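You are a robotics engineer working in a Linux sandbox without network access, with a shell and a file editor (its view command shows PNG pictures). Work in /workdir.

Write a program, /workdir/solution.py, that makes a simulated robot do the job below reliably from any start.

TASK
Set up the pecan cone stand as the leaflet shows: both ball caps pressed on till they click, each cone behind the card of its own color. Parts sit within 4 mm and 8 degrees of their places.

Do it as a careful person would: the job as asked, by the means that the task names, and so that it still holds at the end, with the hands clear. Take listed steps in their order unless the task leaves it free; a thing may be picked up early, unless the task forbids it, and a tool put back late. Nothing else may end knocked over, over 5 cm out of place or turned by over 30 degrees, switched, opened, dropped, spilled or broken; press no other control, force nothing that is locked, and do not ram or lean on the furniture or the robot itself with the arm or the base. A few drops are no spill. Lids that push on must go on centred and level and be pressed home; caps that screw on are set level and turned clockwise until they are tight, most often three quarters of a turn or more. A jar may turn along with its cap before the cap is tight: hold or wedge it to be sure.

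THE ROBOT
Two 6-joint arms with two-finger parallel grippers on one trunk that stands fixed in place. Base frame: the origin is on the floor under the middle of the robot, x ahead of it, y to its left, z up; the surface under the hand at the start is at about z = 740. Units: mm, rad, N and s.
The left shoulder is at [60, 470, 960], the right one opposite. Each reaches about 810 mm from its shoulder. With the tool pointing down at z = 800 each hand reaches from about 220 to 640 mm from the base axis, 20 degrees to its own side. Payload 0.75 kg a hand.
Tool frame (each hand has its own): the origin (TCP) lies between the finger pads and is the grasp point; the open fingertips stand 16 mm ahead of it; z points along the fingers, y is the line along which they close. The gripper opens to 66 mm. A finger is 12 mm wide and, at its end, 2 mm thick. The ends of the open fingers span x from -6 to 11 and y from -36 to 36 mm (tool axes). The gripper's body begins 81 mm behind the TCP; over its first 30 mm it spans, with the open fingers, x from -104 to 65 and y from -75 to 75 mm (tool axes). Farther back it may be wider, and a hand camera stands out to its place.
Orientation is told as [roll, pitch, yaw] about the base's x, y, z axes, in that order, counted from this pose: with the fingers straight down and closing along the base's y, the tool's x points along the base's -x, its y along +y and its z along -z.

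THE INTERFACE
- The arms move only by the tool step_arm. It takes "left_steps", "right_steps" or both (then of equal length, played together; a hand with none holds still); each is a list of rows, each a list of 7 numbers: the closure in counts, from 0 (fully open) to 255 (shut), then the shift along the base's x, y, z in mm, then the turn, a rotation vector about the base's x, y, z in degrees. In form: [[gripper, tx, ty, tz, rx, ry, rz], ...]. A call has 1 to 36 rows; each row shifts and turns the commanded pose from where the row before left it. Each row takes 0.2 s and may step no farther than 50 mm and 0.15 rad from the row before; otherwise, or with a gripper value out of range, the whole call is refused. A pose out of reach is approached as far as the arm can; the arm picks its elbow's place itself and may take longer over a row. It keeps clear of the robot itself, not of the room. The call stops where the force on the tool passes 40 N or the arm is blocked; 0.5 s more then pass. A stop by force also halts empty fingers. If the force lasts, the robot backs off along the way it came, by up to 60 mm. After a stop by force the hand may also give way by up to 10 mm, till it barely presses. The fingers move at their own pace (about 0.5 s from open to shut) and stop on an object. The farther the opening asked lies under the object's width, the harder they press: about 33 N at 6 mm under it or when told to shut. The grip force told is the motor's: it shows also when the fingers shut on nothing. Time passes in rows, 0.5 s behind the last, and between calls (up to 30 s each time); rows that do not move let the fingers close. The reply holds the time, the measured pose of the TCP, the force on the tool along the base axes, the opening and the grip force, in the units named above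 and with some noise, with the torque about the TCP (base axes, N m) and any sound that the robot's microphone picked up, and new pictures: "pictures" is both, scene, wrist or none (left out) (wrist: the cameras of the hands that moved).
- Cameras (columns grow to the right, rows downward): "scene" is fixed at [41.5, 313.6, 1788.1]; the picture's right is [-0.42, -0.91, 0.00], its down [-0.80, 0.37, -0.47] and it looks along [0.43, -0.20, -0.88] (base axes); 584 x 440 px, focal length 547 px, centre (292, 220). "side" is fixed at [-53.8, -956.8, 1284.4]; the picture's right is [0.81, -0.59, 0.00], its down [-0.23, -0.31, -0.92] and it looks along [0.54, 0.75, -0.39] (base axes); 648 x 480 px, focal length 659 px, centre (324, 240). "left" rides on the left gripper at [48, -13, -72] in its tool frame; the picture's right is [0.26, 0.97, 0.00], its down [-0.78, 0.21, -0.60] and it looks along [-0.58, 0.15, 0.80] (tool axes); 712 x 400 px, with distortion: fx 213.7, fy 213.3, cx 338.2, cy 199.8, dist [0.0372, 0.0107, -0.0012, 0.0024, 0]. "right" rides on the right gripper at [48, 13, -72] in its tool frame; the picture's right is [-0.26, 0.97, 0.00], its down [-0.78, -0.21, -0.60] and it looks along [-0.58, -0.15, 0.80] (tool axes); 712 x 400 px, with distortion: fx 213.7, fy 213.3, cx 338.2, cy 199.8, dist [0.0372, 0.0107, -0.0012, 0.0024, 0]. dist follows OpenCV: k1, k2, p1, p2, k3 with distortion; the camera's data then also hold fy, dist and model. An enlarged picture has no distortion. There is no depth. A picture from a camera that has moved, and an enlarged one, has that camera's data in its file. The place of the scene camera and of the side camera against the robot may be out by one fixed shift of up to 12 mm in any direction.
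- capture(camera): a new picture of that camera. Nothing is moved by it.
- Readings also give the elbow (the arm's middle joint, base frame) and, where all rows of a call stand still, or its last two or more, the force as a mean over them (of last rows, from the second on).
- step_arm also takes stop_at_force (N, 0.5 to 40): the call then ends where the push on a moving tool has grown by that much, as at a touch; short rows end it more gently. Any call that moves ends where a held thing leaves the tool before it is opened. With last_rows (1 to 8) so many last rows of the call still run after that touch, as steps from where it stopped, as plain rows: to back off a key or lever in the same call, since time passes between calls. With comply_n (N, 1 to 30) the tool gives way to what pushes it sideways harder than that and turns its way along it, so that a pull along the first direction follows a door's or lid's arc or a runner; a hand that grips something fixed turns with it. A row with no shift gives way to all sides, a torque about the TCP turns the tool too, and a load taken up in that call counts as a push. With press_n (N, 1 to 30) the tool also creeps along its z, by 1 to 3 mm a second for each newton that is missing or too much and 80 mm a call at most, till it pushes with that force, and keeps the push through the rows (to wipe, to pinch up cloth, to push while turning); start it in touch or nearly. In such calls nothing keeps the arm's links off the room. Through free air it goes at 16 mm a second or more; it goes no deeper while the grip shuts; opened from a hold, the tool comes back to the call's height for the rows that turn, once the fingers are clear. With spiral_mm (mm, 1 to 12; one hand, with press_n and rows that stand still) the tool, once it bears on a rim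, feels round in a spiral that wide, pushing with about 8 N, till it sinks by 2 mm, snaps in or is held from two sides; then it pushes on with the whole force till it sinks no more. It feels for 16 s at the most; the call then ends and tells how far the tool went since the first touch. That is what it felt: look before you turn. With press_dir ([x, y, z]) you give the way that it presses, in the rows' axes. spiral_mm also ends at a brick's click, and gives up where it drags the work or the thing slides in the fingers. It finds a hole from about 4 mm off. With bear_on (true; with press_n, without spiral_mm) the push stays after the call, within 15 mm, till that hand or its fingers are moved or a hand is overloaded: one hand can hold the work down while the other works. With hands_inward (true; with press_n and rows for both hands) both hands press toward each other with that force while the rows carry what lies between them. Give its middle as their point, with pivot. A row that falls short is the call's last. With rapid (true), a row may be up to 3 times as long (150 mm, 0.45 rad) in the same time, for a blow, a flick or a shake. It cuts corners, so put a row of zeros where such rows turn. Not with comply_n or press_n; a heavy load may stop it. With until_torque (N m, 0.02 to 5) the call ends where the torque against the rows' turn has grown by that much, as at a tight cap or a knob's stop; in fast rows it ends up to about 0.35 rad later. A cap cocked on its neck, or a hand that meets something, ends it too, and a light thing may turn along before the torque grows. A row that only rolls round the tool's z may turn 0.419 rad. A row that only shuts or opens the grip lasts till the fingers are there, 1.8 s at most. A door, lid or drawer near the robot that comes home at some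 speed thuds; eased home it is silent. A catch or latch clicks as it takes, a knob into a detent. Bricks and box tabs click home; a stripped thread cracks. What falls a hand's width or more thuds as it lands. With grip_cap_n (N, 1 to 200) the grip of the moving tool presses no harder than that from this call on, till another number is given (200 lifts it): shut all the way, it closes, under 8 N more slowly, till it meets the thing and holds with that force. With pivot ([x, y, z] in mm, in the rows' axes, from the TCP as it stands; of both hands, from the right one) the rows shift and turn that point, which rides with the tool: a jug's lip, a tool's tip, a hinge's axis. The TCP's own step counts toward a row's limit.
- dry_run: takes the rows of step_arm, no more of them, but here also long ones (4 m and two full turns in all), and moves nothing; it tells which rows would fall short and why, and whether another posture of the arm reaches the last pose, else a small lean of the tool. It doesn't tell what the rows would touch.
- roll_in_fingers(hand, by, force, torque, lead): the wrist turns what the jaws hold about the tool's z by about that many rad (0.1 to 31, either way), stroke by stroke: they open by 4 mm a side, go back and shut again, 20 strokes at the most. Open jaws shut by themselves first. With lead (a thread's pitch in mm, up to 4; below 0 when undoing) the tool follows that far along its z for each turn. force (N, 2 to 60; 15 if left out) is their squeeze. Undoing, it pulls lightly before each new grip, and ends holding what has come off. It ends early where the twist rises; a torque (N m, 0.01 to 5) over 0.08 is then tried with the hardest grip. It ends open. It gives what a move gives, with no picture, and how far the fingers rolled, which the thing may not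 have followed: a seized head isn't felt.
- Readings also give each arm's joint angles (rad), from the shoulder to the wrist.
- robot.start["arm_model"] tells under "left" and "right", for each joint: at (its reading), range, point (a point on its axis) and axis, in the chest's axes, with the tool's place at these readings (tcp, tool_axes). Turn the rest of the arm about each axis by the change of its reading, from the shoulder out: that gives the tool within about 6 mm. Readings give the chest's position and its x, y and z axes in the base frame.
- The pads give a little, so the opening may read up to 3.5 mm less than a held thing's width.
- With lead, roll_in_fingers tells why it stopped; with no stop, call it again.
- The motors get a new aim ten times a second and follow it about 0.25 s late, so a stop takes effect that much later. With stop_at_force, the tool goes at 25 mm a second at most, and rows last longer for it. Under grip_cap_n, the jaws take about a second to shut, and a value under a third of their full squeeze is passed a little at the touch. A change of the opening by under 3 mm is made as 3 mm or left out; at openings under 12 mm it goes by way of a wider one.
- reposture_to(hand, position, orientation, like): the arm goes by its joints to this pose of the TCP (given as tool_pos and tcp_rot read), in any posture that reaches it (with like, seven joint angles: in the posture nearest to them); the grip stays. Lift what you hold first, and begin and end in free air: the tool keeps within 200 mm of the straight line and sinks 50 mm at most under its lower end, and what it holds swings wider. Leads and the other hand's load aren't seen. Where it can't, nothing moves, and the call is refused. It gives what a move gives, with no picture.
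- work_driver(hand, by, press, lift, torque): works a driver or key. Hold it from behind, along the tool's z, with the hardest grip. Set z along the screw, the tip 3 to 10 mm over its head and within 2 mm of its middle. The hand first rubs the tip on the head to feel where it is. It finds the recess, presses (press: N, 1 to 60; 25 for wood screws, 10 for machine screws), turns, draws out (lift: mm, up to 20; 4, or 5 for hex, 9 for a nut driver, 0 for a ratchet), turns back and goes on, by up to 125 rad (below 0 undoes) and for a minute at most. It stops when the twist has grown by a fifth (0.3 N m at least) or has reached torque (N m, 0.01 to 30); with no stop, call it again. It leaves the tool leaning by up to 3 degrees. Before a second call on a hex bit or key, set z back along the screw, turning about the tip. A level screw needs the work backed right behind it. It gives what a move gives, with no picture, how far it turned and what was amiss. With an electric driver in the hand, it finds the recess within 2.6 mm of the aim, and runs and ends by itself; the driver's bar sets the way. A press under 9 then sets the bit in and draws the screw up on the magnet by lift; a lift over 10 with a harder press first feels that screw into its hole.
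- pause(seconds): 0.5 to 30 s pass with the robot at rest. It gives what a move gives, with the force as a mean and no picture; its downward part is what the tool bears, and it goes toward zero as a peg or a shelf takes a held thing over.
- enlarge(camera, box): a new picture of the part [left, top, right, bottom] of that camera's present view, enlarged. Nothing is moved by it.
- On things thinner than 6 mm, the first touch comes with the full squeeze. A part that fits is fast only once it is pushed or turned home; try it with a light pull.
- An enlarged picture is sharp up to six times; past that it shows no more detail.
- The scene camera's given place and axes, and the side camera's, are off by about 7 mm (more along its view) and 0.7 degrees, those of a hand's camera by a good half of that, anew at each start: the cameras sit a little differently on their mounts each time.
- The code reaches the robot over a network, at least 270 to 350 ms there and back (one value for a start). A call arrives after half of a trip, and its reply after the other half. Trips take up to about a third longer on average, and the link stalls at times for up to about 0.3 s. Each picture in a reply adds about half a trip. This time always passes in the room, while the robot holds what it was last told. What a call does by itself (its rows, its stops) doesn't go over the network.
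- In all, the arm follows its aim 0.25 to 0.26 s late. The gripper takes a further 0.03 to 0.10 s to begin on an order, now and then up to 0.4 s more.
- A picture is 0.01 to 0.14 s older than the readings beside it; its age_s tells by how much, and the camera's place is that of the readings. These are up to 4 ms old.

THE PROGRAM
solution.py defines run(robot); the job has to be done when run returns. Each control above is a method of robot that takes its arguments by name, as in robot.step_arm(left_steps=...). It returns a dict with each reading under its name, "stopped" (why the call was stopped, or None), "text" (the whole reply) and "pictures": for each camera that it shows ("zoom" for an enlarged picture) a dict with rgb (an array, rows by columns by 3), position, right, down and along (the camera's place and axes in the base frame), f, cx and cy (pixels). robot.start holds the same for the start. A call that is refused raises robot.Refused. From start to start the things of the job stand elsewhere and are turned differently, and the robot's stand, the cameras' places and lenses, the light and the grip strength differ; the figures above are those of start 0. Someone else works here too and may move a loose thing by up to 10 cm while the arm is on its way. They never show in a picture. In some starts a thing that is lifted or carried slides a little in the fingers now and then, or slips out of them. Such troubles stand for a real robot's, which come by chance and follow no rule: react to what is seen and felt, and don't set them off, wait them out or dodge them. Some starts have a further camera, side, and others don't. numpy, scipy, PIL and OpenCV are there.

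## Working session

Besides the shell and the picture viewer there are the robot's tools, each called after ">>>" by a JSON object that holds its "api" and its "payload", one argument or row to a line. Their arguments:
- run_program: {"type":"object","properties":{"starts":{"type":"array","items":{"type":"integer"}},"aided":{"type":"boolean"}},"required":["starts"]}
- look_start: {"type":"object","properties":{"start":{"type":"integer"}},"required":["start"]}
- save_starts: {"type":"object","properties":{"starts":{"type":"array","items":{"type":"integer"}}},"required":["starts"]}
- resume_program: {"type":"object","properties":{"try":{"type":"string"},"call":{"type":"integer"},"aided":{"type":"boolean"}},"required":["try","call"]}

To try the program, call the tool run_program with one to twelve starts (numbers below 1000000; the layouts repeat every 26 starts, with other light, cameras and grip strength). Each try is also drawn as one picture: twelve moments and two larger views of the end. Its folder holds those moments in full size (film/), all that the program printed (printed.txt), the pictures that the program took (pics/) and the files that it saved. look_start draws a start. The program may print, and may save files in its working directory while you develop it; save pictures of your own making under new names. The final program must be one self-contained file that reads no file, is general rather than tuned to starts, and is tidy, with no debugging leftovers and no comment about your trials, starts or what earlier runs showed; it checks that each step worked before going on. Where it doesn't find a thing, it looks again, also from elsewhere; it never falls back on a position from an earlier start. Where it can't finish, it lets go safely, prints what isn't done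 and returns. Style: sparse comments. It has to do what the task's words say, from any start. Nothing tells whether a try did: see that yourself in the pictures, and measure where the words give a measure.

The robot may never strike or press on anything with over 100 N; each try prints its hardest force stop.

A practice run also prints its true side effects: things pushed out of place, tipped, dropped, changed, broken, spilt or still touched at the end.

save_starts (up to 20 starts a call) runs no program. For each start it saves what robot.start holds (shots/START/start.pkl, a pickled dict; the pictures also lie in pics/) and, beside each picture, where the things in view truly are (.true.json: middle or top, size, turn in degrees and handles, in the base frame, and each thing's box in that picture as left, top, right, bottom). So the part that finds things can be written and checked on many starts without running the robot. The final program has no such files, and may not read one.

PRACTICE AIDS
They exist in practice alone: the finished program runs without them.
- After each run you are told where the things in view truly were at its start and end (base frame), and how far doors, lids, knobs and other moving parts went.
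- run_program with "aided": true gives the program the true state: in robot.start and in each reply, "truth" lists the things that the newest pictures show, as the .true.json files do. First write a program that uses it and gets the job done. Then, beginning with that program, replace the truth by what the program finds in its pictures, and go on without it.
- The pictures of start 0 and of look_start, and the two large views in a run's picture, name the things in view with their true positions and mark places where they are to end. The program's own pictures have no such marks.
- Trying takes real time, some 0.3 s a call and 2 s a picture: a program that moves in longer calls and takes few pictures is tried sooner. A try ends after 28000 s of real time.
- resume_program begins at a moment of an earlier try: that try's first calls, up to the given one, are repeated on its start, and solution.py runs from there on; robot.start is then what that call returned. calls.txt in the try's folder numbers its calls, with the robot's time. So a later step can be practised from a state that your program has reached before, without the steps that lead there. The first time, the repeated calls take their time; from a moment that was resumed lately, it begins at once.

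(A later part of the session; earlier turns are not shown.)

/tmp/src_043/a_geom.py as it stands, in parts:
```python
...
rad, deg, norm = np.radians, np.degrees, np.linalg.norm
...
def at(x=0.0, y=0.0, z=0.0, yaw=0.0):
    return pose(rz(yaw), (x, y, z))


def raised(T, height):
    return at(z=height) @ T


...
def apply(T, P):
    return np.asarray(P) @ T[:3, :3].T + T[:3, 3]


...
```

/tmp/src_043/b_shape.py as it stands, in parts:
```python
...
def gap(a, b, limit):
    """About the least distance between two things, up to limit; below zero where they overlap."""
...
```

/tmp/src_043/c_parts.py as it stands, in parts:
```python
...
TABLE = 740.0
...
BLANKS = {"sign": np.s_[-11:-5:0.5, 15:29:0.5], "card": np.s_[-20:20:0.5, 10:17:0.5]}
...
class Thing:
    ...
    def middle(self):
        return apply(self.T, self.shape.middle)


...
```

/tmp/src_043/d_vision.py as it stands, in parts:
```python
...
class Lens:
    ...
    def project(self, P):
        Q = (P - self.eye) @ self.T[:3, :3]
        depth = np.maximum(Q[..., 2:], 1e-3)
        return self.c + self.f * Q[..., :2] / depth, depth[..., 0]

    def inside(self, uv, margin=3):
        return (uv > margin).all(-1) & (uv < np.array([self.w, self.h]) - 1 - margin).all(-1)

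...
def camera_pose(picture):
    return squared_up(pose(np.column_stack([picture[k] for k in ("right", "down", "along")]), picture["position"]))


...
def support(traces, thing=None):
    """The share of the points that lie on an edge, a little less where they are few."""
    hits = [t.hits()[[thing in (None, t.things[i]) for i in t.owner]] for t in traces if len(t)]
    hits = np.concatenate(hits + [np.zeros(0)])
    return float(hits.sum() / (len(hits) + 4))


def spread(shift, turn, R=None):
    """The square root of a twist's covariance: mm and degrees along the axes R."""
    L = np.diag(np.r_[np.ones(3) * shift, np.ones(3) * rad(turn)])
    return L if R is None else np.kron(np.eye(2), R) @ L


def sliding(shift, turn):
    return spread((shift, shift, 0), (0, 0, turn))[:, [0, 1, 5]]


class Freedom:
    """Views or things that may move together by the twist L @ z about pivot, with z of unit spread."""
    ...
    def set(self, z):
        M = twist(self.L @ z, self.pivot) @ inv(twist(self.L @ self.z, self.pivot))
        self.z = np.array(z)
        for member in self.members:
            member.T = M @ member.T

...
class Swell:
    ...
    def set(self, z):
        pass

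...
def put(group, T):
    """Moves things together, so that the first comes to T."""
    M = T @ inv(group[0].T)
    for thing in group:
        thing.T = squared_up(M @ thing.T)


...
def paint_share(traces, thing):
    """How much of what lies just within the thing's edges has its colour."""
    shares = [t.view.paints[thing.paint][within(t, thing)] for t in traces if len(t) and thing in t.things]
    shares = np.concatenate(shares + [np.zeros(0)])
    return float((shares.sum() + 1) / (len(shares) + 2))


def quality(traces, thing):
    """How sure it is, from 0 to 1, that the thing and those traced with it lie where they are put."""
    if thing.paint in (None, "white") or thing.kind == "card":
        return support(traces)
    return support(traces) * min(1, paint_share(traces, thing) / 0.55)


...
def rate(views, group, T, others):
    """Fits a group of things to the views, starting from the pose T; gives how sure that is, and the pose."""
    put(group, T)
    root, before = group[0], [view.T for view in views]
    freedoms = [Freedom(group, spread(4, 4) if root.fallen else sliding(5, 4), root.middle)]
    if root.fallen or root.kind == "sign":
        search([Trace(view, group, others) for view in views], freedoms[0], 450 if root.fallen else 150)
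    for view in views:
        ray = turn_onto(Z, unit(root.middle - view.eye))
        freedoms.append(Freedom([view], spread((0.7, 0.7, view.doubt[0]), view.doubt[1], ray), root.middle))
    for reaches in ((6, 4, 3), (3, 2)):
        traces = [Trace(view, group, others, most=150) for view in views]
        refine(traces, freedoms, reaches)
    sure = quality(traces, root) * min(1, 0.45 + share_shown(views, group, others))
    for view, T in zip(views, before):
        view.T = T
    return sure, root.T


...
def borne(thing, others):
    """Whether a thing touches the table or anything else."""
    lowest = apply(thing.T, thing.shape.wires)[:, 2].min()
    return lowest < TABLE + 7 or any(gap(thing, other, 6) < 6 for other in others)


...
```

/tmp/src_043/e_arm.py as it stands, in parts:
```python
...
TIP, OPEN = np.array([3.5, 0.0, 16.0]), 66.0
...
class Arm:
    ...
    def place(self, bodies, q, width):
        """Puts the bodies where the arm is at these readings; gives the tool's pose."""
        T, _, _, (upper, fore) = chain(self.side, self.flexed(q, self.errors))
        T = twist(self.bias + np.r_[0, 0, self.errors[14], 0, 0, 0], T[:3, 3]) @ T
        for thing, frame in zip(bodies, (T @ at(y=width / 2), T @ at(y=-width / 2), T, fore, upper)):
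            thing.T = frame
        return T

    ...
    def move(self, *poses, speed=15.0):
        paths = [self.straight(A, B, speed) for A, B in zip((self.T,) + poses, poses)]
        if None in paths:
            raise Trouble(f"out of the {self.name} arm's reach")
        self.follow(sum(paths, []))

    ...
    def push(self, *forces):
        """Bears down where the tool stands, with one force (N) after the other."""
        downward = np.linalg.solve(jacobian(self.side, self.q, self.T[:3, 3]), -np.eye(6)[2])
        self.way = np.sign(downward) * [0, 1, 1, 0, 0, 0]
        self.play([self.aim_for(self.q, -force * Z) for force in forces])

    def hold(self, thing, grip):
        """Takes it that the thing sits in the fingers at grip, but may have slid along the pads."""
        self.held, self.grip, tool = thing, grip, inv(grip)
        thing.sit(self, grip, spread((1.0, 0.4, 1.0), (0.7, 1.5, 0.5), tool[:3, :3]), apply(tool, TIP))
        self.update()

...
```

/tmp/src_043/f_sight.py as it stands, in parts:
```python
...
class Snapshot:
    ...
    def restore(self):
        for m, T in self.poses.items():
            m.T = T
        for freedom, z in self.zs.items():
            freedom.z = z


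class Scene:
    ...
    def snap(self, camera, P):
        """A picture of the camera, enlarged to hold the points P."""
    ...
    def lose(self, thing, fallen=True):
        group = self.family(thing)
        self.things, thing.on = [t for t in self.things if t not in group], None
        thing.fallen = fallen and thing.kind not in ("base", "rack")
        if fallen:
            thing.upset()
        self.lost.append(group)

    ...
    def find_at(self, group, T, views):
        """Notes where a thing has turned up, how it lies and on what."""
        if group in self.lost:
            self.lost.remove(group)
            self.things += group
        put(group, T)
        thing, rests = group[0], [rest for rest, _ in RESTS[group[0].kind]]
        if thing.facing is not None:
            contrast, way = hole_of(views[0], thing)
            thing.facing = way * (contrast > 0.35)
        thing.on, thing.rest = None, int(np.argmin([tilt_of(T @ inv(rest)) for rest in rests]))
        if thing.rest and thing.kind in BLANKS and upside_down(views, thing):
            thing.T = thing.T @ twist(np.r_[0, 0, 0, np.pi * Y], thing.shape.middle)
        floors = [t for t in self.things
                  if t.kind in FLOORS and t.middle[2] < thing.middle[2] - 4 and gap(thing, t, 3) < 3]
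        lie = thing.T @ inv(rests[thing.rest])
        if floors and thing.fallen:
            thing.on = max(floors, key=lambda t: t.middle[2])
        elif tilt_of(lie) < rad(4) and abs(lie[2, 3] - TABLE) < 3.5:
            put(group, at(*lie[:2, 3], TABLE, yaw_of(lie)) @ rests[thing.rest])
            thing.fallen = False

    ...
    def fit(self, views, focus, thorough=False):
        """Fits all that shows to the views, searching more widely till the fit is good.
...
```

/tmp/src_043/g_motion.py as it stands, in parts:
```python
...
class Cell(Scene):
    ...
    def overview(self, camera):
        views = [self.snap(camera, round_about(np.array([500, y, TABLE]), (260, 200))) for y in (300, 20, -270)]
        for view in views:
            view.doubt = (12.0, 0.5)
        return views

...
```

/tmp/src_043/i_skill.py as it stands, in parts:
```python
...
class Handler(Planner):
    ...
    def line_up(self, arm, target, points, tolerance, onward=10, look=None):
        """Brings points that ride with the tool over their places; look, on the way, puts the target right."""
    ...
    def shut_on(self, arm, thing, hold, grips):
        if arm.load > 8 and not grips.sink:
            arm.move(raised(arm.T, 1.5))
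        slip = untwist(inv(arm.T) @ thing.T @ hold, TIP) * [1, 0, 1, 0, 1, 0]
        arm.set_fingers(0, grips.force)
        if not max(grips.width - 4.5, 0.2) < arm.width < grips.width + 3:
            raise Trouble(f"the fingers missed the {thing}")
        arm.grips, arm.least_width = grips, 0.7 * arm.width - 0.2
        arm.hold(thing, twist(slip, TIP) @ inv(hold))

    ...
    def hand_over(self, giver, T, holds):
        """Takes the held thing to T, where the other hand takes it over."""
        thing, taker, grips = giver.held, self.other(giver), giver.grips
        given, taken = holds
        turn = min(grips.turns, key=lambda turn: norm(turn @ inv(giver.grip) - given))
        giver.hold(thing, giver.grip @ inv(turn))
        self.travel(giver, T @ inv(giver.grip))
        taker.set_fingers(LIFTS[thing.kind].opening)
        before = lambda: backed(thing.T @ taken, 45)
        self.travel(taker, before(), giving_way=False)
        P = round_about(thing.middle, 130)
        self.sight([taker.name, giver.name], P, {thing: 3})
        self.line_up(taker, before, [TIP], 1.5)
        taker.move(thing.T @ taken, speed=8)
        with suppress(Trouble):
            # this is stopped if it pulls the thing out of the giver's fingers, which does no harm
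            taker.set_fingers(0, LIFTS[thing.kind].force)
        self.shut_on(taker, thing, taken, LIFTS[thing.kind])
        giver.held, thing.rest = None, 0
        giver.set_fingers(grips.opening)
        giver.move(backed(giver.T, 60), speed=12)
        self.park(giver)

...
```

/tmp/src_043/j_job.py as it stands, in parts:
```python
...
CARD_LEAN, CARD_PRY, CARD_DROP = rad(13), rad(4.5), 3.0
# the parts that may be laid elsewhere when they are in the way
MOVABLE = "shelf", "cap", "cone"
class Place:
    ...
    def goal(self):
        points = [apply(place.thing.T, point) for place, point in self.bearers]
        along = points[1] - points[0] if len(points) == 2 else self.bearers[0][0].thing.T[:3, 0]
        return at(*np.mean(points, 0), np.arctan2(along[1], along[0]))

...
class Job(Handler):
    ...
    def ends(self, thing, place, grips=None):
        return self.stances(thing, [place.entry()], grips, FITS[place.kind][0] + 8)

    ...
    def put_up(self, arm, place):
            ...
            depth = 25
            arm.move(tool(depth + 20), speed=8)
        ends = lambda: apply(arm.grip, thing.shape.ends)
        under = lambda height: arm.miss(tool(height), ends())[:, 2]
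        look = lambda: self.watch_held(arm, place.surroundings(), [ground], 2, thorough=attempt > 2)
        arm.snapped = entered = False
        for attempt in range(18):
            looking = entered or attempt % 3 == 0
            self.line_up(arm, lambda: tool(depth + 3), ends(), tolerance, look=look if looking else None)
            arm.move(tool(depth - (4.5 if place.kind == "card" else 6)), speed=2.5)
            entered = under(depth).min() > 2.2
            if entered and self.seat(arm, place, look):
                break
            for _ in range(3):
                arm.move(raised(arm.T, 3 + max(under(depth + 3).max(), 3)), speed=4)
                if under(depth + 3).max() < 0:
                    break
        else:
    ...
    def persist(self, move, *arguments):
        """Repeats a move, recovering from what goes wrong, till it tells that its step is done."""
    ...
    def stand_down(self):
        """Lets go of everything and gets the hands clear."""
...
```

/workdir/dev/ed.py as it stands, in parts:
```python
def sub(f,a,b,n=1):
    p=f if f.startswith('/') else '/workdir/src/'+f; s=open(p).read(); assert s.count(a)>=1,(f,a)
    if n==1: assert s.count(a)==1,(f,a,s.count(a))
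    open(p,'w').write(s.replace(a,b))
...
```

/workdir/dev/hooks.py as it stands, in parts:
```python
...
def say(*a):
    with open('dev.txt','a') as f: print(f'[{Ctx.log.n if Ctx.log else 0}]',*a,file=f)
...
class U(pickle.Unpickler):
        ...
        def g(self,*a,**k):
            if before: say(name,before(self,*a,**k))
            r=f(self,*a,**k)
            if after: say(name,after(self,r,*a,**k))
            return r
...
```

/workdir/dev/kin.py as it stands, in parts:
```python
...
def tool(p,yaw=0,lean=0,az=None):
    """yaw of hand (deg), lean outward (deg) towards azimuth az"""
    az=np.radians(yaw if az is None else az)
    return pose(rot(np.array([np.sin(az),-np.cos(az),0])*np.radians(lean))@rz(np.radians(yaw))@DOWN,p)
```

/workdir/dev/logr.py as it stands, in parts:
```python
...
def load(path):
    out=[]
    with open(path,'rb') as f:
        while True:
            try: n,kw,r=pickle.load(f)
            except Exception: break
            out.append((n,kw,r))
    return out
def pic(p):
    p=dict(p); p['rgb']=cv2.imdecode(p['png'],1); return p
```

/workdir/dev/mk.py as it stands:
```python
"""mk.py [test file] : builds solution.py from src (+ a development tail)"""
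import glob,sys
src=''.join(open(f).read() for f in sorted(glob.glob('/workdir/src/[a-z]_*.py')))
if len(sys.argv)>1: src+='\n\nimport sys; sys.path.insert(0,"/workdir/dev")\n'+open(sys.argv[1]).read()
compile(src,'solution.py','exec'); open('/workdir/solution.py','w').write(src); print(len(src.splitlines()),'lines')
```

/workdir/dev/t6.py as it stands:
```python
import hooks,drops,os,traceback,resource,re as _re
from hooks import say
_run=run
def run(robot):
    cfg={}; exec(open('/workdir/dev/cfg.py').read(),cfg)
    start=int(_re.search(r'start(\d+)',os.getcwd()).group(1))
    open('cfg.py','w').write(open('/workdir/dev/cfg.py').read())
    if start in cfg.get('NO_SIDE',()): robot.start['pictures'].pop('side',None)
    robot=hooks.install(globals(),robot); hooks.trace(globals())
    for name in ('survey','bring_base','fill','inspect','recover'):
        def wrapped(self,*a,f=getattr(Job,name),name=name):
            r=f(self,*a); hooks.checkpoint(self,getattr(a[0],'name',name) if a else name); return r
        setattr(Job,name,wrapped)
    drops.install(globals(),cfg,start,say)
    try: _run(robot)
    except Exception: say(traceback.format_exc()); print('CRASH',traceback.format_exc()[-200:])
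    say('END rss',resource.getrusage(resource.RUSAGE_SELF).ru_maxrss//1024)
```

```bash
cd /workdir && sed -n '222,227p;356,369p;476,505p;576,593p' src/d_vision.py; grep -n 'paints' src/d_vision.py | head -3;  sed -n '/def paints/,/^$/p' src/d_vision.py; sed -n '/    def by_hand/,/^    def starts/p' src/h_plan.py; grep -l 'card slipped out of' runs/*/printed.txt; cat dev/replay.py | head -30; sed -n '/^def checkpoint/,/^def trace/p' dev/hooks.py | head -40
```

```text
def support(traces, thing=None):
    """The share of the points that lie on an edge, a little less where they are few."""
    hits = [t.hits()[[thing in (None, t.things[i]) for i in t.owner]] for t in traces if len(t)]
    hits = np.concatenate(hits + [np.zeros(0)])
    return float(hits.sum() / (len(hits) + 4))

def within(trace, thing):
    """Rows and columns of the pixels just within the traced edges of a thing."""
    inset = np.maximum(0.2 * thing.shape.box_half.min() * trace.view.f / trace.depth, 2.5)[:, None]
    own = (trace.owner == trace.things.index(thing)) & ((trace.rows[:, 2] < CONE_RIM - 0.1) | (thing.kind != "cone"))
    u, v = (trace.uv + inset * trace.across + 0.5)[own].astype(int).T
    return np.clip(v, 0, trace.view.h - 1), np.clip(u, 0, trace.view.w - 1)


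def paint_share(traces, thing):
    """How much of what lies just within the thing's edges has its colour."""
    shares = [t.view.paints[thing.paint][within(t, thing)] for t in traces if len(t) and thing in t.things]
    shares = np.concatenate(shares + [np.zeros(0)])
    return float((shares.sum() + 1) / (len(shares) + 2))

def levels(thing, centre, size, others):
    """The heights over the table at which a thing may lie in an area."""
    near = [t for t in others if t.kind in FLOORS and norm((t.middle - centre)[:2]) < norm(size) + 60]
    return sorted({0, *(round(t.T[2, 3] - TABLE + FLOORS[t.kind]) for t in near * thing.fallen)})


def detect(views, group, centre, size, others):
    """The best fit of a group of things that rests somewhere in an area of the table: how sure it is, and the pose."""
    root, before, centre = group[0], group[0].T, np.array(centre, float)
    places = ((view, T) for view in views[:1 if root.fallen else None] for level in levels(root, centre, size, others)
              for rest, period in RESTS[root.kind][:None if root.fallen else 1]
              for T in likely_places(view, group, raised(rest, level), period, centre, size, others))
    # what falls may knock a cap away
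    firm = [other for other in others if not (root.fallen and other.kind == "cap" != root.kind)]
    best, possible = (0.0, before), lambda: borne(root, others) and not any(overlaps(root, other) for other in firm)
    for berth in root.berths * root.fallen:
        sure, T = rate(views, group, berth, others)
        if sure > best[0] and all(norm(other.middle - root.middle) > 8 for other in others if other.kind == root.kind):
            best = sure, T
    for view, T in places:
        if best[0] > 0.88:
            break
        sure, T = rate([view], group, T, others)
        if sure > max(0.55, best[0] - 0.05) and possible():
            sure, T = rate(views, group, T, others)
            if sure > best[0] and possible():
                best = sure, T
    put(group, before)
    return best

def detect_askew(views, group, others):
    """Like detect, for a flat thing that has fallen and leans on something; it takes views from several places."""
    root, before, places = group[0], group[0].T, []
    for line in strange_lines(views, others, root.middle):
        poses = poses_along(root.shape, line)
        showing = [view for view in views if view.inside(view.project(line)[0]).any()]
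        if len(poses) and showing:
            batches = np.array_split(poses, len(poses) // 1000 + 1)
            fits = sum(np.hstack([edge_fit(view, root.shape, some) for some in batches]) for view in showing)
            places += [(fits[k], poses[k], showing) for k in np.argsort(-fits)[:2]]
    best = 0.0, before
    for _, T, showing in sorted(places, key=lambda place: -place[0])[:6]:
        sure, T = rate(showing, group, T, others)
        rivals = [other for other in others if other.kind in (root.kind, "leaflet")]
        if sure > best[0] and borne(root, others) and not any(overlaps(root, other) for other in rivals):
            best = sure, T
    put(group, before)
    return best
82:        red = self.paints["red"].astype(np.uint8)
88:    def paints(self):
203:            red = self.view.paints["red"][v.clip(0, self.view.h - 1), u.clip(0, self.view.w - 1)]
    def paints(self):
        r, g, b = np.moveaxis(np.log(self.smooth + 12), -1, 0)
        light = np.percentile(g[::4, ::4], 75)
        red = r - g - 0.8 * (g - b)
        return {"red": red > np.median(red[::4, ::4]) + 0.33, "green": (g - r > 0.1) & (g - b > 0.2),
                "blue": (b - r > 0.15) & (b > g), "dark": g < light - 0.5,
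                "white": (r - b < 0.42) & (abs(r - g) < 0.25) & (g > light - 0.6)}

    def by_hand(self, thing, starts, ends):
        """The cheapest way from hand to hand: cost, giver, its hold, the pose of the thing, and the holds of both."""
        x, y, z, yaw = np.mgrid[290:400:50, -140:61:100, 1010:1071:60, 0:360:30].reshape(4, -1)
        lean = between(UPRIGHT, RESTS[thing.kind][thing.rest][0], 0.5 * toppled(thing))
        poses = resting(x, y, rad(yaw)) @ pose(lean[:3, :3])
        poses[:, 2, 3] = z
        given, taken = copy(starts[0].grips), copy(ends[0].grips)
        given.turns = taken.turns = given.turns[:1]
        aloft = lambda some, grips: some.best[0] + Stances(self, some.arm, thing, poses, grips, 10,
                                                           slant=0.8 if toppled(thing) else 0.3).best
        costs = np.array([aloft(starts[k], given)[:, :, None] + aloft(ends[1 - k], taken)[:, None] for k in (0, 1)])
        costs += (np.maximum(self.edge + 130 - x, 0) / 100)[:, None, None] ** 2
        tips = [grips.poses[:, :3, :3] @ TIP + grips.poses[:, :3, 3] for grips in (given, taken)]
        costs[..., norm(tips[0][:, None] - tips[1], axis=2) < 40 * (not toppled(thing))] = np.inf
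        for _ in range(1500):
            k, p, g, h = np.unravel_index(costs.argmin(), costs.shape)
            if costs[k, p, g, h] == np.inf:
                break
            for some, index, part in ((starts[k], g, costs[k, :, g]), (ends[1 - k], h, costs[k, :, :, h])):
                before = some.best[0, index]
                if not some.confirm(0, index):
                    part += some.best[0, index] - before
                    break
            else:
                giver, taker, holds = starts[k].arm, ends[1 - k].arm, (given.poses[g], taken.poses[h])
                others, load = self.obstacles(thing), (thing.shape, inv(holds[0]))
                for away, before in ((0, 0), (0, 45), (60, 0)):
                    q = giver.solve(backed(poses[p] @ holds[0], away))
                    other = taker.solve(backed(poses[p] @ holds[1], before))
                    if q is None or other is None:
                        break
                    hands = self.hand_at(giver, q, given.width), self.hand_at(taker, other, taken.opening)
                    if min(gap(a, b, 15) for a, b in product(*hands)) < 15:
                        costs[:, :, g, h] = np.inf
                        break
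                    if min(self.room(taker, other, taken.opening, giver.ghosts + others, 5),
                           self.room(giver, q, given.opening, others, 5, load)) < 5:
                        break
                else:
                    return costs[k, p, g, h], giver, starts[k].hold(0, g), poses[p], holds
                costs[k, p, g, h] = np.inf
        return np.inf, None, None, None, None

    def hand_at(self, arm, q, width):
        arm.place(arm.ghosts, q, width)
        return arm.ghosts[:3]

    def starts(self, thing, grips=None):
runs/038_start162/printed.txt
runs/044_start114408/printed.txt
runs/045_start114408/printed.txt
runs/045_start172/printed.txt
"""replays a logged run with the code that made it, and stores the state before each fit: replay.py run [srcdir]"""
import sys,os,glob,pickle,io; sys.path.insert(0,'/workdir/dev')
import numpy as np, hooks
from logr import load,pic
run_=sys.argv[1]; srcdir=sys.argv[2] if len(sys.argv)>2 else '/workdir/src'
G={'__name__':'<solution>'}; exec(compile(''.join(open(f).read() for f in sorted(glob.glob(srcdir+'/[a-z]_*.py'))),'src','exec'),G)
L=load(f'/workdir/runs/{run_}/log.pkl')
class Replay:
    class Refused(Exception): pass
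    def __init__(s): s.n=0; s.start=s.full(0)
    def full(s,i):
        r=dict(L[i][2]); r['pictures']={c:dict(pic(p),index=i) for c,p in r['pictures'].items()}; return r
    def __getattr__(s,name):
        def call(**kw):
            if s.n+1>=len(L): raise SystemExit('end')
            n,k,r=L[s.n+1]
            if n!=name:
                if name=='reposture_to': raise s.Refused()
                raise SystemExit(f'diverged at {s.n+1}: {name} vs {n}')
            s.n+=1; return s.full(s.n)
        return call
robot=Replay(); hooks.Ctx.G=G; hooks.Ctx.log=robot
out=f'/workdir/runs/{run_}/fits'; os.makedirs(out,exist_ok=True)
vi=G['View'].__init__
def vi2(s,p,camera=None): vi(s,p,camera); s.index=p.get('index')
G['View'].__init__=vi2
def dump(name,job,views,extra):
    for l in job.lenses.values():
        for a in ('rgb','smooth','distances','paints'): l.__dict__.pop(a,None)
    with open(f'{out}/{name}.pkl','wb') as f: hooks.P(f).dump((job,[(v.index,v.camera,v.T,v.screens,v.doubt) for v in views],extra))
def checkpoint(job,what=''):
    os.makedirs('ck',exist_ok=True); lenses=job.lenses
    for l in lenses.values():
        for a in ('rgb','smooth','distances','paints'): l.__dict__.pop(a,None)
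    keep={k:job.__dict__.pop(k) for k in ('fill','inspect') if k in job.__dict__}
    with open(f'ck/{Ctx.log.n}.pkl','wb') as f: P(f).dump(job)
    job.__dict__.update(keep)
    r=Ctx.log.lastmove; np.save(f'ck/{Ctx.log.n}.npy',np.r_[r['left_tool_pos'],r['right_tool_pos'],r['left_tcp_rot'],r['right_tcp_rot'],r['time_s']/300])
    say('CHECKPOINT',what,f'wall {time.time()-Ctx.t0:.0f}s')
def restore(path=None):
    import glob
    if path is None:
        r=Ctx.log.start; sig=np.r_[r['left_tool_pos'],r['right_tool_pos'],r['left_tcp_rot'],r['right_tcp_rot'],r['time_s']/300]
        d,path=min((np.linalg.norm(np.load(f)-sig),f[:-3]+'pkl') for f in glob.glob('/workdir/runs/*/ck/*.npy')); say('resume',path,d)
    Ctx.log.n=int(os.path.basename(path)[:-4])
    with open(path,'rb') as f: job=U(f).load()
    if '/022_' in path:
        for a in job.arms.values(): a.trail=np.zeros((2,6))
    G=Ctx.G
    job.__dict__.setdefault('setbacks',[])
    if not hasattr(job,'lost'):
        job.lost=[]; job.troubles=0
        for t in job.things: t.rests=G['RESTS'].get(t.kind,[(np.eye(4),360)])
        for a in job.arms.values(): a.least_width=0; a.snapped=False
    return job
def trace(G):
```

```bash
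cd /workdir && export OMP_NUM_THREADS=1 PYTHONPATH=$PYTHONPATH:/workdir/dev && cat > /tmp/e16.py <<'E'
from ed import sub
sub('d_vision.py','''    if thing.paint in (None, "white") or thing.kind == "card":
        return support(traces)
    return support(traces) * min(1, paint_share(traces, thing) / 0.55)''','''    if thing.paint in (None, "white") or thing.kind == "card" and not thing.fallen:
        return support(traces)
    return support(traces) * min(1, paint_share(traces, thing) / (0.35 if thing.kind == "card" else 0.55))''')
sub('f_sight.py','''            self.things += group
        put(group, T)
''','''            self.things += group
        if group[0].kind in BLANKS and T[2, 1] < -0.3:
            T = T @ at(yaw=np.pi)
        put(group, T)
''')
sub('e_arm.py','''    def hold(self, thing, grip):''','''    def touch_down(self):
        """Goes on down till the tool bears lightly on something."""
        for _ in range(4):
            height = self.T[2, 3]
            self.push(5, 5, 5)
            if self.T[2, 3] > height - 0.8:
                break

    def hold(self, thing, grip):''')
sub('i_skill.py','''        if arm.load > 8 and not grips.sink:
            arm.move(raised(arm.T, 1.5))''','''        if grips.sink:
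            arm.touch_down()
        elif arm.load > 8:
            arm.move(raised(arm.T, 1.5))''')
sub('i_skill.py','''        taker.move(thing.T @ taken, speed=8)
''','''        aim = thing.T @ taken
        for _ in range(4):
            taker.move(aim, speed=8)
            miss = taker.miss(thing.T @ taken, TIP)
            if norm(miss) < thing.shape.box_half.min() + 0.5:
                break
            aim = at(*np.clip(0.6 * miss, -2.5, 2.5)) @ aim
''')
sub('j_job.py','''# the parts that may be laid elsewhere''','''# how far off the seen place some of the later attempts feel for it
FEELERS = {7: (0, 1.2), 9: (0, -1.2), 11: (1.2, 0), 13: (-1.2, 0), 15: (0, 2.4), 17: (0, -2.4)}
# the parts that may be laid elsewhere''')
sub('j_job.py','''            self.line_up(arm, lambda: tool(depth + 3), ends(), tolerance, look=look if looking else None)
            arm.move(tool(depth - (4.5 if place.kind == "card" else 6)), speed=2.5)''','''            aside = at(*place.goal()[:3, :2] @ FEELERS.get(attempt, (0, 0)))
            self.line_up(arm, lambda: aside @ tool(depth + 3), ends(), tolerance, look=look if looking else None)
            arm.move(aside @ tool(depth - (4.5 if place.kind == "card" else 6)), speed=2.5)''')
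E
python3 /tmp/e16.py; cat > /tmp/st.py <<'E'
import sys,glob,os,pickle; sys.path.insert(0,'/workdir/dev')
import numpy as np, hooks
G={'__name__':'<solution>'}; exec(compile(''.join(open(f).read() for f in sorted(glob.glob('/workdir/src/[a-z]_*.py'))),'src','exec'),G)
hooks.Ctx.G=G
class L: n=0
hooks.Ctx.log=L()
for r in sys.argv[1:]:
    for f in sorted(glob.glob(f'/workdir/runs/{r}/ck/*.pkl'),key=lambda f:int(os.path.basename(f)[:-4]))[-9:]:
        j=hooks.restore(f)
        cs=[t for t in j.things if t.kind=='card' and (t.fallen or t.rest)]
        print(r,os.path.basename(f),[(str(t),t.middle.round(0).tolist(),t.T[2,:3].round(2).tolist(),t.rest,t.fallen,str(t.on)) for t in cs],[str(g[0]) for g in j.lost])
E
python3 /tmp/st.py 045_start174 045_start172 045_start114408 | cut -c1-170
```

```text
045_start174 265.pkl [('green card', [448.0, -118.0, 758.0], [0.03, 1.0, 0.02], 1, True, 'base')] []
045_start174 287.pkl [('green card', [447.0, -117.0, 758.0], [0.03, 1.0, 0.02], 1, True, 'base')] []
045_start174 296.pkl [('green card', [447.0, -117.0, 758.0], [0.03, 1.0, 0.02], 1, True, 'base')] []
045_start174 310.pkl [('green card', [439.0, -123.0, 756.0], [-0.07, 0.06, 1.0], 0, True, 'base')] []
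045_start174 325.pkl [('green card', [448.0, -118.0, 758.0], [0.03, 1.0, 0.02], 1, True, 'base')] []
045_start174 335.pkl [('green card', [448.0, -118.0, 758.0], [0.03, 1.0, 0.02], 1, True, 'base')] []
045_start174 346.pkl [('green card', [448.0, -118.0, 758.0], [0.02, 1.0, 0.01], 1, True, 'base')] []
045_start174 358.pkl [('green card', [448.0, -118.0, 758.0], [0.02, 1.0, 0.01], 1, True, 'base')] []
045_start174 365.pkl [('green card', [448.0, -118.0, 758.0], [0.02, 1.0, 0.01], 1, True, 'base')] []
045_start172 153.pkl [] []
045_start172 196.pkl [('blue card', [364.0, -84.0, 741.0], [0.0, 1.0, 0.0], 1, False, 'None')] []
045_start172 241.pkl [('blue card', [444.0, -49.0, 755.0], [-0.0, 0.95, -0.31], 1, True, 'base')] []
045_start172 257.pkl [('blue card', [443.0, -49.0, 758.0], [0.0, 1.0, -0.07], 1, True, 'base')] []
045_start172 266.pkl [('blue card', [443.0, -49.0, 758.0], [0.0, 1.0, -0.07], 1, True, 'base')] []
045_start172 276.pkl [('blue card', [443.0, -49.0, 758.0], [0.0, 1.0, -0.07], 1, True, 'base')] []
045_start172 287.pkl [('blue card', [443.0, -47.0, 754.0], [-0.02, 0.99, -0.13], 1, True, 'base')] []
045_start172 299.pkl [('blue card', [443.0, -47.0, 754.0], [-0.02, 0.99, -0.13], 1, True, 'base')] []
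045_start172 306.pkl [('blue card', [443.0, -47.0, 754.0], [-0.02, 0.99, -0.13], 1, True, 'base')] []
045_start114408 199.pkl [] []
045_start114408 234.pkl [('green card', [549.0, -314.0, 758.0], [-0.01, 1.0, -0.02], 1, True, 'rack')] []
045_start114408 266.pkl [('green card', [578.0, -276.0, 755.0], [-0.17, 0.08, 0.98], 0, True, 'rack')] []
045_start114408 318.pkl [('green card', [577.0, -276.0, 752.0], [-0.21, 0.12, 0.97], 0, True, 'rack')] []
045_start114408 341.pkl [('green card', [575.0, -277.0, 752.0], [-0.22, 0.12, 0.97], 0, True, 'rack')] []
045_start114408 365.pkl [('green card', [574.0, -279.0, 753.0], [-0.22, 0.11, 0.97], 0, True, 'rack')] []
045_start114408 397.pkl [('green card', [573.0, -281.0, 750.0], [-0.22, 0.1, 0.97], 0, True, 'None')] []
045_start114408 423.pkl [('green card', [579.0, -272.0, 751.0], [-0.24, 0.14, 0.96], 0, True, 'None')] []
045_start114408 430.pkl [('green card', [579.0, -272.0, 751.0], [-0.24, 0.14, 0.96], 0, True, 'None')] []
```

```bash
cd /workdir && export OMP_NUM_THREADS=1 PYTHONPATH=$PYTHONPATH:/workdir/dev && cat > /tmp/e17.py <<'E'
from ed import sub
sub('d_vision.py','''    """Whether a thing touches the table or anything else."""
    lowest = apply(thing.T, thing.shape.wires)[:, 2].min()
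    return lowest < TABLE + 7 or any(gap(thing, other, 6) < 6 for other in others)''','''    """Whether a thing touches the table or anything else, and isn't sunk in the table."""
    height = apply(thing.T, thing.shape.wires)[:, 2].min() - TABLE
    return height > -4 - thing.shape.radius / 15 and (height < 7 or any(gap(thing, t, 6) < 6 for t in others))''')
sub('d_vision.py','''    freedoms = [Freedom(group, spread(4, 4) if root.fallen else sliding(5, 4), root.middle)]
''','''    play = spread(4, (11, 11, 4) if root.kind == "card" else 4) if root.fallen else sliding(5, 4)
    freedoms = [Freedom(group, play, root.middle)]
''')
E
cat > /tmp/cd.py <<'E'
"""re-detects the fallen card from the pictures before a recover checkpoint"""
import sys,glob,os,pickle,time; sys.path.insert(0,'/workdir/dev')
import numpy as np, hooks
from logr import load,pic
G={'__name__':'<solution>'}; exec(compile(''.join(open(f).read() for f in sorted(glob.glob('/workdir/src/[a-z]_*.py'))),'src','exec'),G)
hooks.Ctx.G=G
class R:
    n=0
    def enlarge(s,camera,box):
        i=min((i for i in range(s.a,s.b+1) if L[i][0]=='enlarge' and L[i][1]['camera']==camera),key=lambda i:np.abs(np.array(L[i][1]['box'])-box).sum()-i*.01)
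        r=dict(L[i][2]); r['pictures']={c:pic(p) for c,p in r['pictures'].items()}; return r
robot=R(); hooks.Ctx.log=robot
for arg in sys.argv[1:]:
    run,n=arg.split(':'); n=int(n); L=load(f'/workdir/runs/{run}/log.pkl')
    j=hooks.restore(f'/workdir/runs/{run}/ck/{n}.pkl'); j.robot=robot; robot.b=n
    cks=sorted(int(os.path.basename(f)[:-4]) for f in glob.glob(f'/workdir/runs/{run}/ck/*.pkl')); robot.a=max(c for c in cks if c<n)+1
    hand=[L[i][1]['camera'] for i in range(robot.a,n+1) if L[i][0]=='enlarge'][-1]
    cams={L[i][1]['camera'] for i in range(robot.a,n+1) if L[i][0]=='enlarge'}&set(j.fixed)
    card=[t for t in j.things if t.kind=='card' and (t.fallen or t.rest)] or [t for t in j.things if t.kind=='card' and t.paint=='blue']
    card=card[0]; was=card.middle; j.lose(card); t0=time.time()
    views=[v for c in cams for v in j.overview(c)]
    if hand not in j.arms: print(arg,'no hand view'); continue
    spot=np.r_[was[:2],740]
    robot.a=max(i for i in range(robot.a,n+1) if L[i][0]=='enlarge' and L[i][1]['camera']==hand)
    close=j.snap(hand,G['round_about'](spot,150)); j.fit([close],{})
    vs=[close,*(v for v in views if v.inside(v.project(spot)[0]))]
    sure,T=G['detect'](vs,[card],spot,(160,190),j.things)
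    print(arg,card,'was',was.round(0),'now',round(sure,2),G['apply'](T,card.shape.middle).round(0),T[2,:3].round(2),f'{time.time()-t0:.0f}s')
E
grep -h CHECKPOINT runs/045_start173/dev.txt | cut -c1-30 | tr '\n' ' '; A="045_start114408:199 045_start114408:234 045_start114408:266 045_start114408:318 045_start114408:423 045_start172:196 045_start172:241 045_start174:310 045_start173:203"; python3 /tmp/cd.py $A 2>&1 | tail -12; python3 /tmp/e17.py; echo; python3 /tmp/cd.py $A 2>&1 | tail -12
```

```text
[61] CHECKPOINT survey wall 16 [87] CHECKPOINT bring_base wal [116] CHECKPOINT bring_base wa [149] CHECKPOINT bring_base wa [149] CHECKPOINT bring_base wa [203] CHECKPOINT recover wall  [233] CHECKPOINT recover wall  [311] CHECKPOINT recover wall  [322] CHECKPOINT recover wall  [332] CHECKPOINT recover wall  [343] CHECKPOINT recover wall  [363] CHECKPOINT recover wall  [387] CHECKPOINT recover wall  045_start114408:199 no hand view
045_start114408:234 green card was [ 549. -314.  758.] now 0.95 [ 549. -314.  758.] [0.01 1.   0.02] 3s
045_start114408:266 green card was [ 578. -276.  755.] now 0.56 [ 585. -264.  758.] [-0.02  1.   -0.03] 3s
045_start114408:318 green card was [ 577. -276.  752.] now 0.68 [ 577. -276.  752.] [-0.2   0.1   0.98] 1s
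045_start114408:423 no hand view
045_start172:196 blue card was [364. -84. 741.] now 0.89 [364. -84. 741.] [ 0.  1. -0.] 6s
045_start172:241 blue card was [444. -49. 755.] now 0.8 [443. -49. 757.] [-0.03  0.99  0.12] 6s
045_start174:310 green card was [ 439. -123.  756.] now 0.84 [ 448. -118.  758.] [-0.03  1.   -0.01] 5s
045_start173:203 blue card was [512. -52. 770.] now 0.04 [510. -55. 766.] [-0.  0.  1.] 2s

045_start114408:199 no hand view
045_start114408:234 green card was [ 549. -314.  758.] now 0.95 [ 549. -314.  758.] [0.01 1.   0.02] 3s
045_start114408:266 green card was [ 578. -276.  755.] now 0.63 [ 561. -272.  776.] [0.36 0.18 0.91] 3s
045_start114408:318 green card was [ 577. -276.  752.] now 0.7 [ 577. -276.  761.] [-0.18  0.27  0.95] 1s
045_start114408:423 no hand view
045_start172:196 blue card was [364. -84. 741.] now 0.89 [364. -84. 741.] [-0.  1. -0.] 5s
045_start172:241 blue card was [444. -49. 755.] now 0.81 [444. -50. 758.] [-0.03  1.    0.06] 9s
045_start174:310 green card was [ 439. -123.  756.] now 0.84 [ 448. -118.  758.] [-0.03  1.   -0.01] 6s
045_start173:203 blue card was [512. -52. 770.] now 0.04 [510. -55. 766.] [-0.  0.  1.] 3s
```

```bash
cd /workdir && export OMP_NUM_THREADS=1 PYTHONPATH=$PYTHONPATH:/workdir/dev && sed -n '/^def strange_lines/,/^def edge_fit/p' src/d_vision.py; python3 - <<'E'
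import numpy as np,cv2
from logr import load,pic
L=load('/workdir/runs/045_start114408/log.pkl')
ims=[]
for i in range(252,272):
    if L[i][0]=='enlarge':
        p=pic(L[i][2]['pictures']['zoom']); P=np.array([578,-272,752.])-p['position']; z=P@p['along']; u,v=p['cx']+p['f']*(P@p['right'])/z,p['cy']+p['f']*(P@p['down'])/z
        h,w=p['rgb'].shape[:2]
        if 0<u<w and 0<v<h:
            r=int(70*p['f']/z); im=cv2.getRectSubPix(p['rgb'][...,::-1].copy(),(2*r,2*r),(u,v)); im=cv2.resize(im,(260,260)); cv2.putText(im,f"{i} {L[i][1]['camera']}",(5,20),0,.6,(255,255,0),2); ims.append(im)
cv2.imwrite('/tmp/hp.png',np.hstack(ims[:6]))
E
```

```text
def strange_lines(views, things, centre):
    """The ends of straight edges in the air round centre on which several views agree, the best attested first."""
    rays = [strange_edges(view, things) for view in views]
    owner = np.repeat(np.arange(len(views)), [len(some) for some in rays])
    eyes, rays = np.array([view.eye for view in views])[owner], np.vstack(rays)
    planes, spans = unit(np.cross(rays[:, 0], rays[:, 1])), rays[:, 1] - rays[:, 0]
    i, k = np.nonzero((abs(planes @ planes.T) < 0.98) & (norm(eyes[:, None] - eyes, axis=2) > 40))
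    depths = (planes[k] * (eyes[k] - eyes[i])).sum(1)[:, None] / (np.einsum("nej,nj->ne", rays[i], planes[k]) + 1e-9)
    lines = eyes[i, None] + depths[..., None] * rays[i]
    heights, lengths = lines[..., 2] - TABLE, norm(lines[:, 1] - lines[:, 0], axis=1)
    near = norm(lines.mean(1)[:, :2] - centre[:2], axis=1) < 250
    lines = lines[near & (heights.min(1) > -3) & (abs(heights.max(1) - 125) < 118) & (abs(lengths - 140) < 115)]
    for thing in things:
        lines = lines[depth_in(thing.shape, apply(inv(thing.T), lines.reshape(-1, 3))).reshape(-1, 2).min(1) < -3]
    votes = []
    for ends in lines:
        toward = ends - eyes[:, None]
        along = np.einsum("nej,nj->ne", unit(toward) - rays[:, :1], unit(spans))
        shared = np.ptp(np.clip(along, 0, norm(spans, axis=1)[:, None]), axis=1) * norm(toward[:, 0], axis=1)
        agreed = np.bincount(owner, shared * (abs(np.einsum("nej,nj->ne", toward, planes)).max(1) < 1.8))
        votes.append(np.sort(np.sqrt(agreed))[:-1].sum())
    lines, best = lines[np.argsort(votes)[::-1]], []
    while len(lines) and len(best) < 12:
        best.append(lines[0])
        lines = lines[norm(np.cross(lines - lines[0, 0], unit(lines[0, 1] - lines[0, 0])), axis=2).max(1) > 4]
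    return best


def poses_along(shape, line):
    """The poses in which one of the shape's edges runs through a line."""
    onto = pose(turn_onto(Z, unit(line[1] - line[0])), line[0])
    rolls = onto @ np.array([at(yaw=roll) for roll in rad(np.arange(0, 360, 9))])
    poses = [np.zeros((0, 4, 4))]
    for a, b in shape.lines + [(b, a) for a, b in shape.lines]:
        back = inv(pose(turn_onto(Z, unit(b - a)), a))
        poses += [rolls @ at(z=-slid) @ back for slid in np.arange(-5, norm(b - a) - norm(line[1] - line[0]) + 8, 5)]
    poses = np.vstack(poses)
    return poses[(poses[:, 2, :3] @ np.vstack(shape.corners).T).min(1) + poses[:, 2, 3] > TABLE - 6]


def edge_fit(view, shape, poses):
```

View /tmp/hp.png

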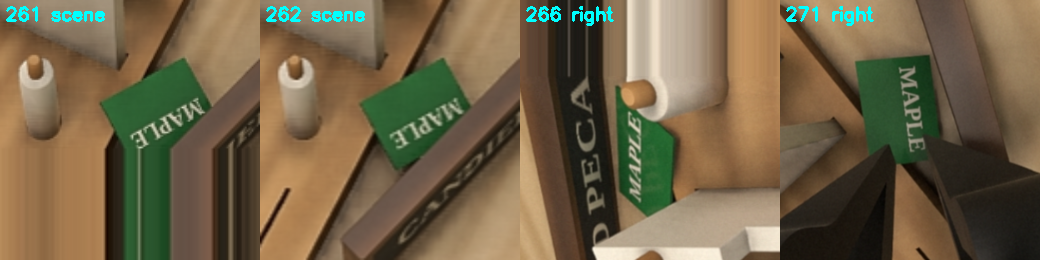

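```bash
cd /workdir && python3 - <<'E'
s=open('dev/drops.py').read()
s+='''        persist=Job.persist
        def persist2(self,move,*a):
            try: persist(self,move,*a)
            except Trouble as t:
                if not a: raise
                say('TEST FAILED',a[0].name); print('TEST FAILED',a[0].name); self.stand_down(); self.lost=[g for g in self.lost if g[0].kind!='card']
        Job.persist=persist2
'''
open('dev/drops.py','w').write(s)
E
cat > dev/cfg.py <<'E'
DROPS={183:{'blue card':.3,'green card':.55,'red card':.8},185:{'blue card':.5,'green card':.7,'red card':.2},191:{'blue card':.4,'green card':.25,'red card':.6},203:{'blue card':.65,'green card':.45,'red card':.35}}
FAILS={183:['green card'],185:['blue card'],191:['green card','red card']}
ONLY=('board','back shelf','post','card')
NO_SIDE=(185,203)
E
python3 dev/mk.py dev/t6.py
```

```text
2863 lines
```

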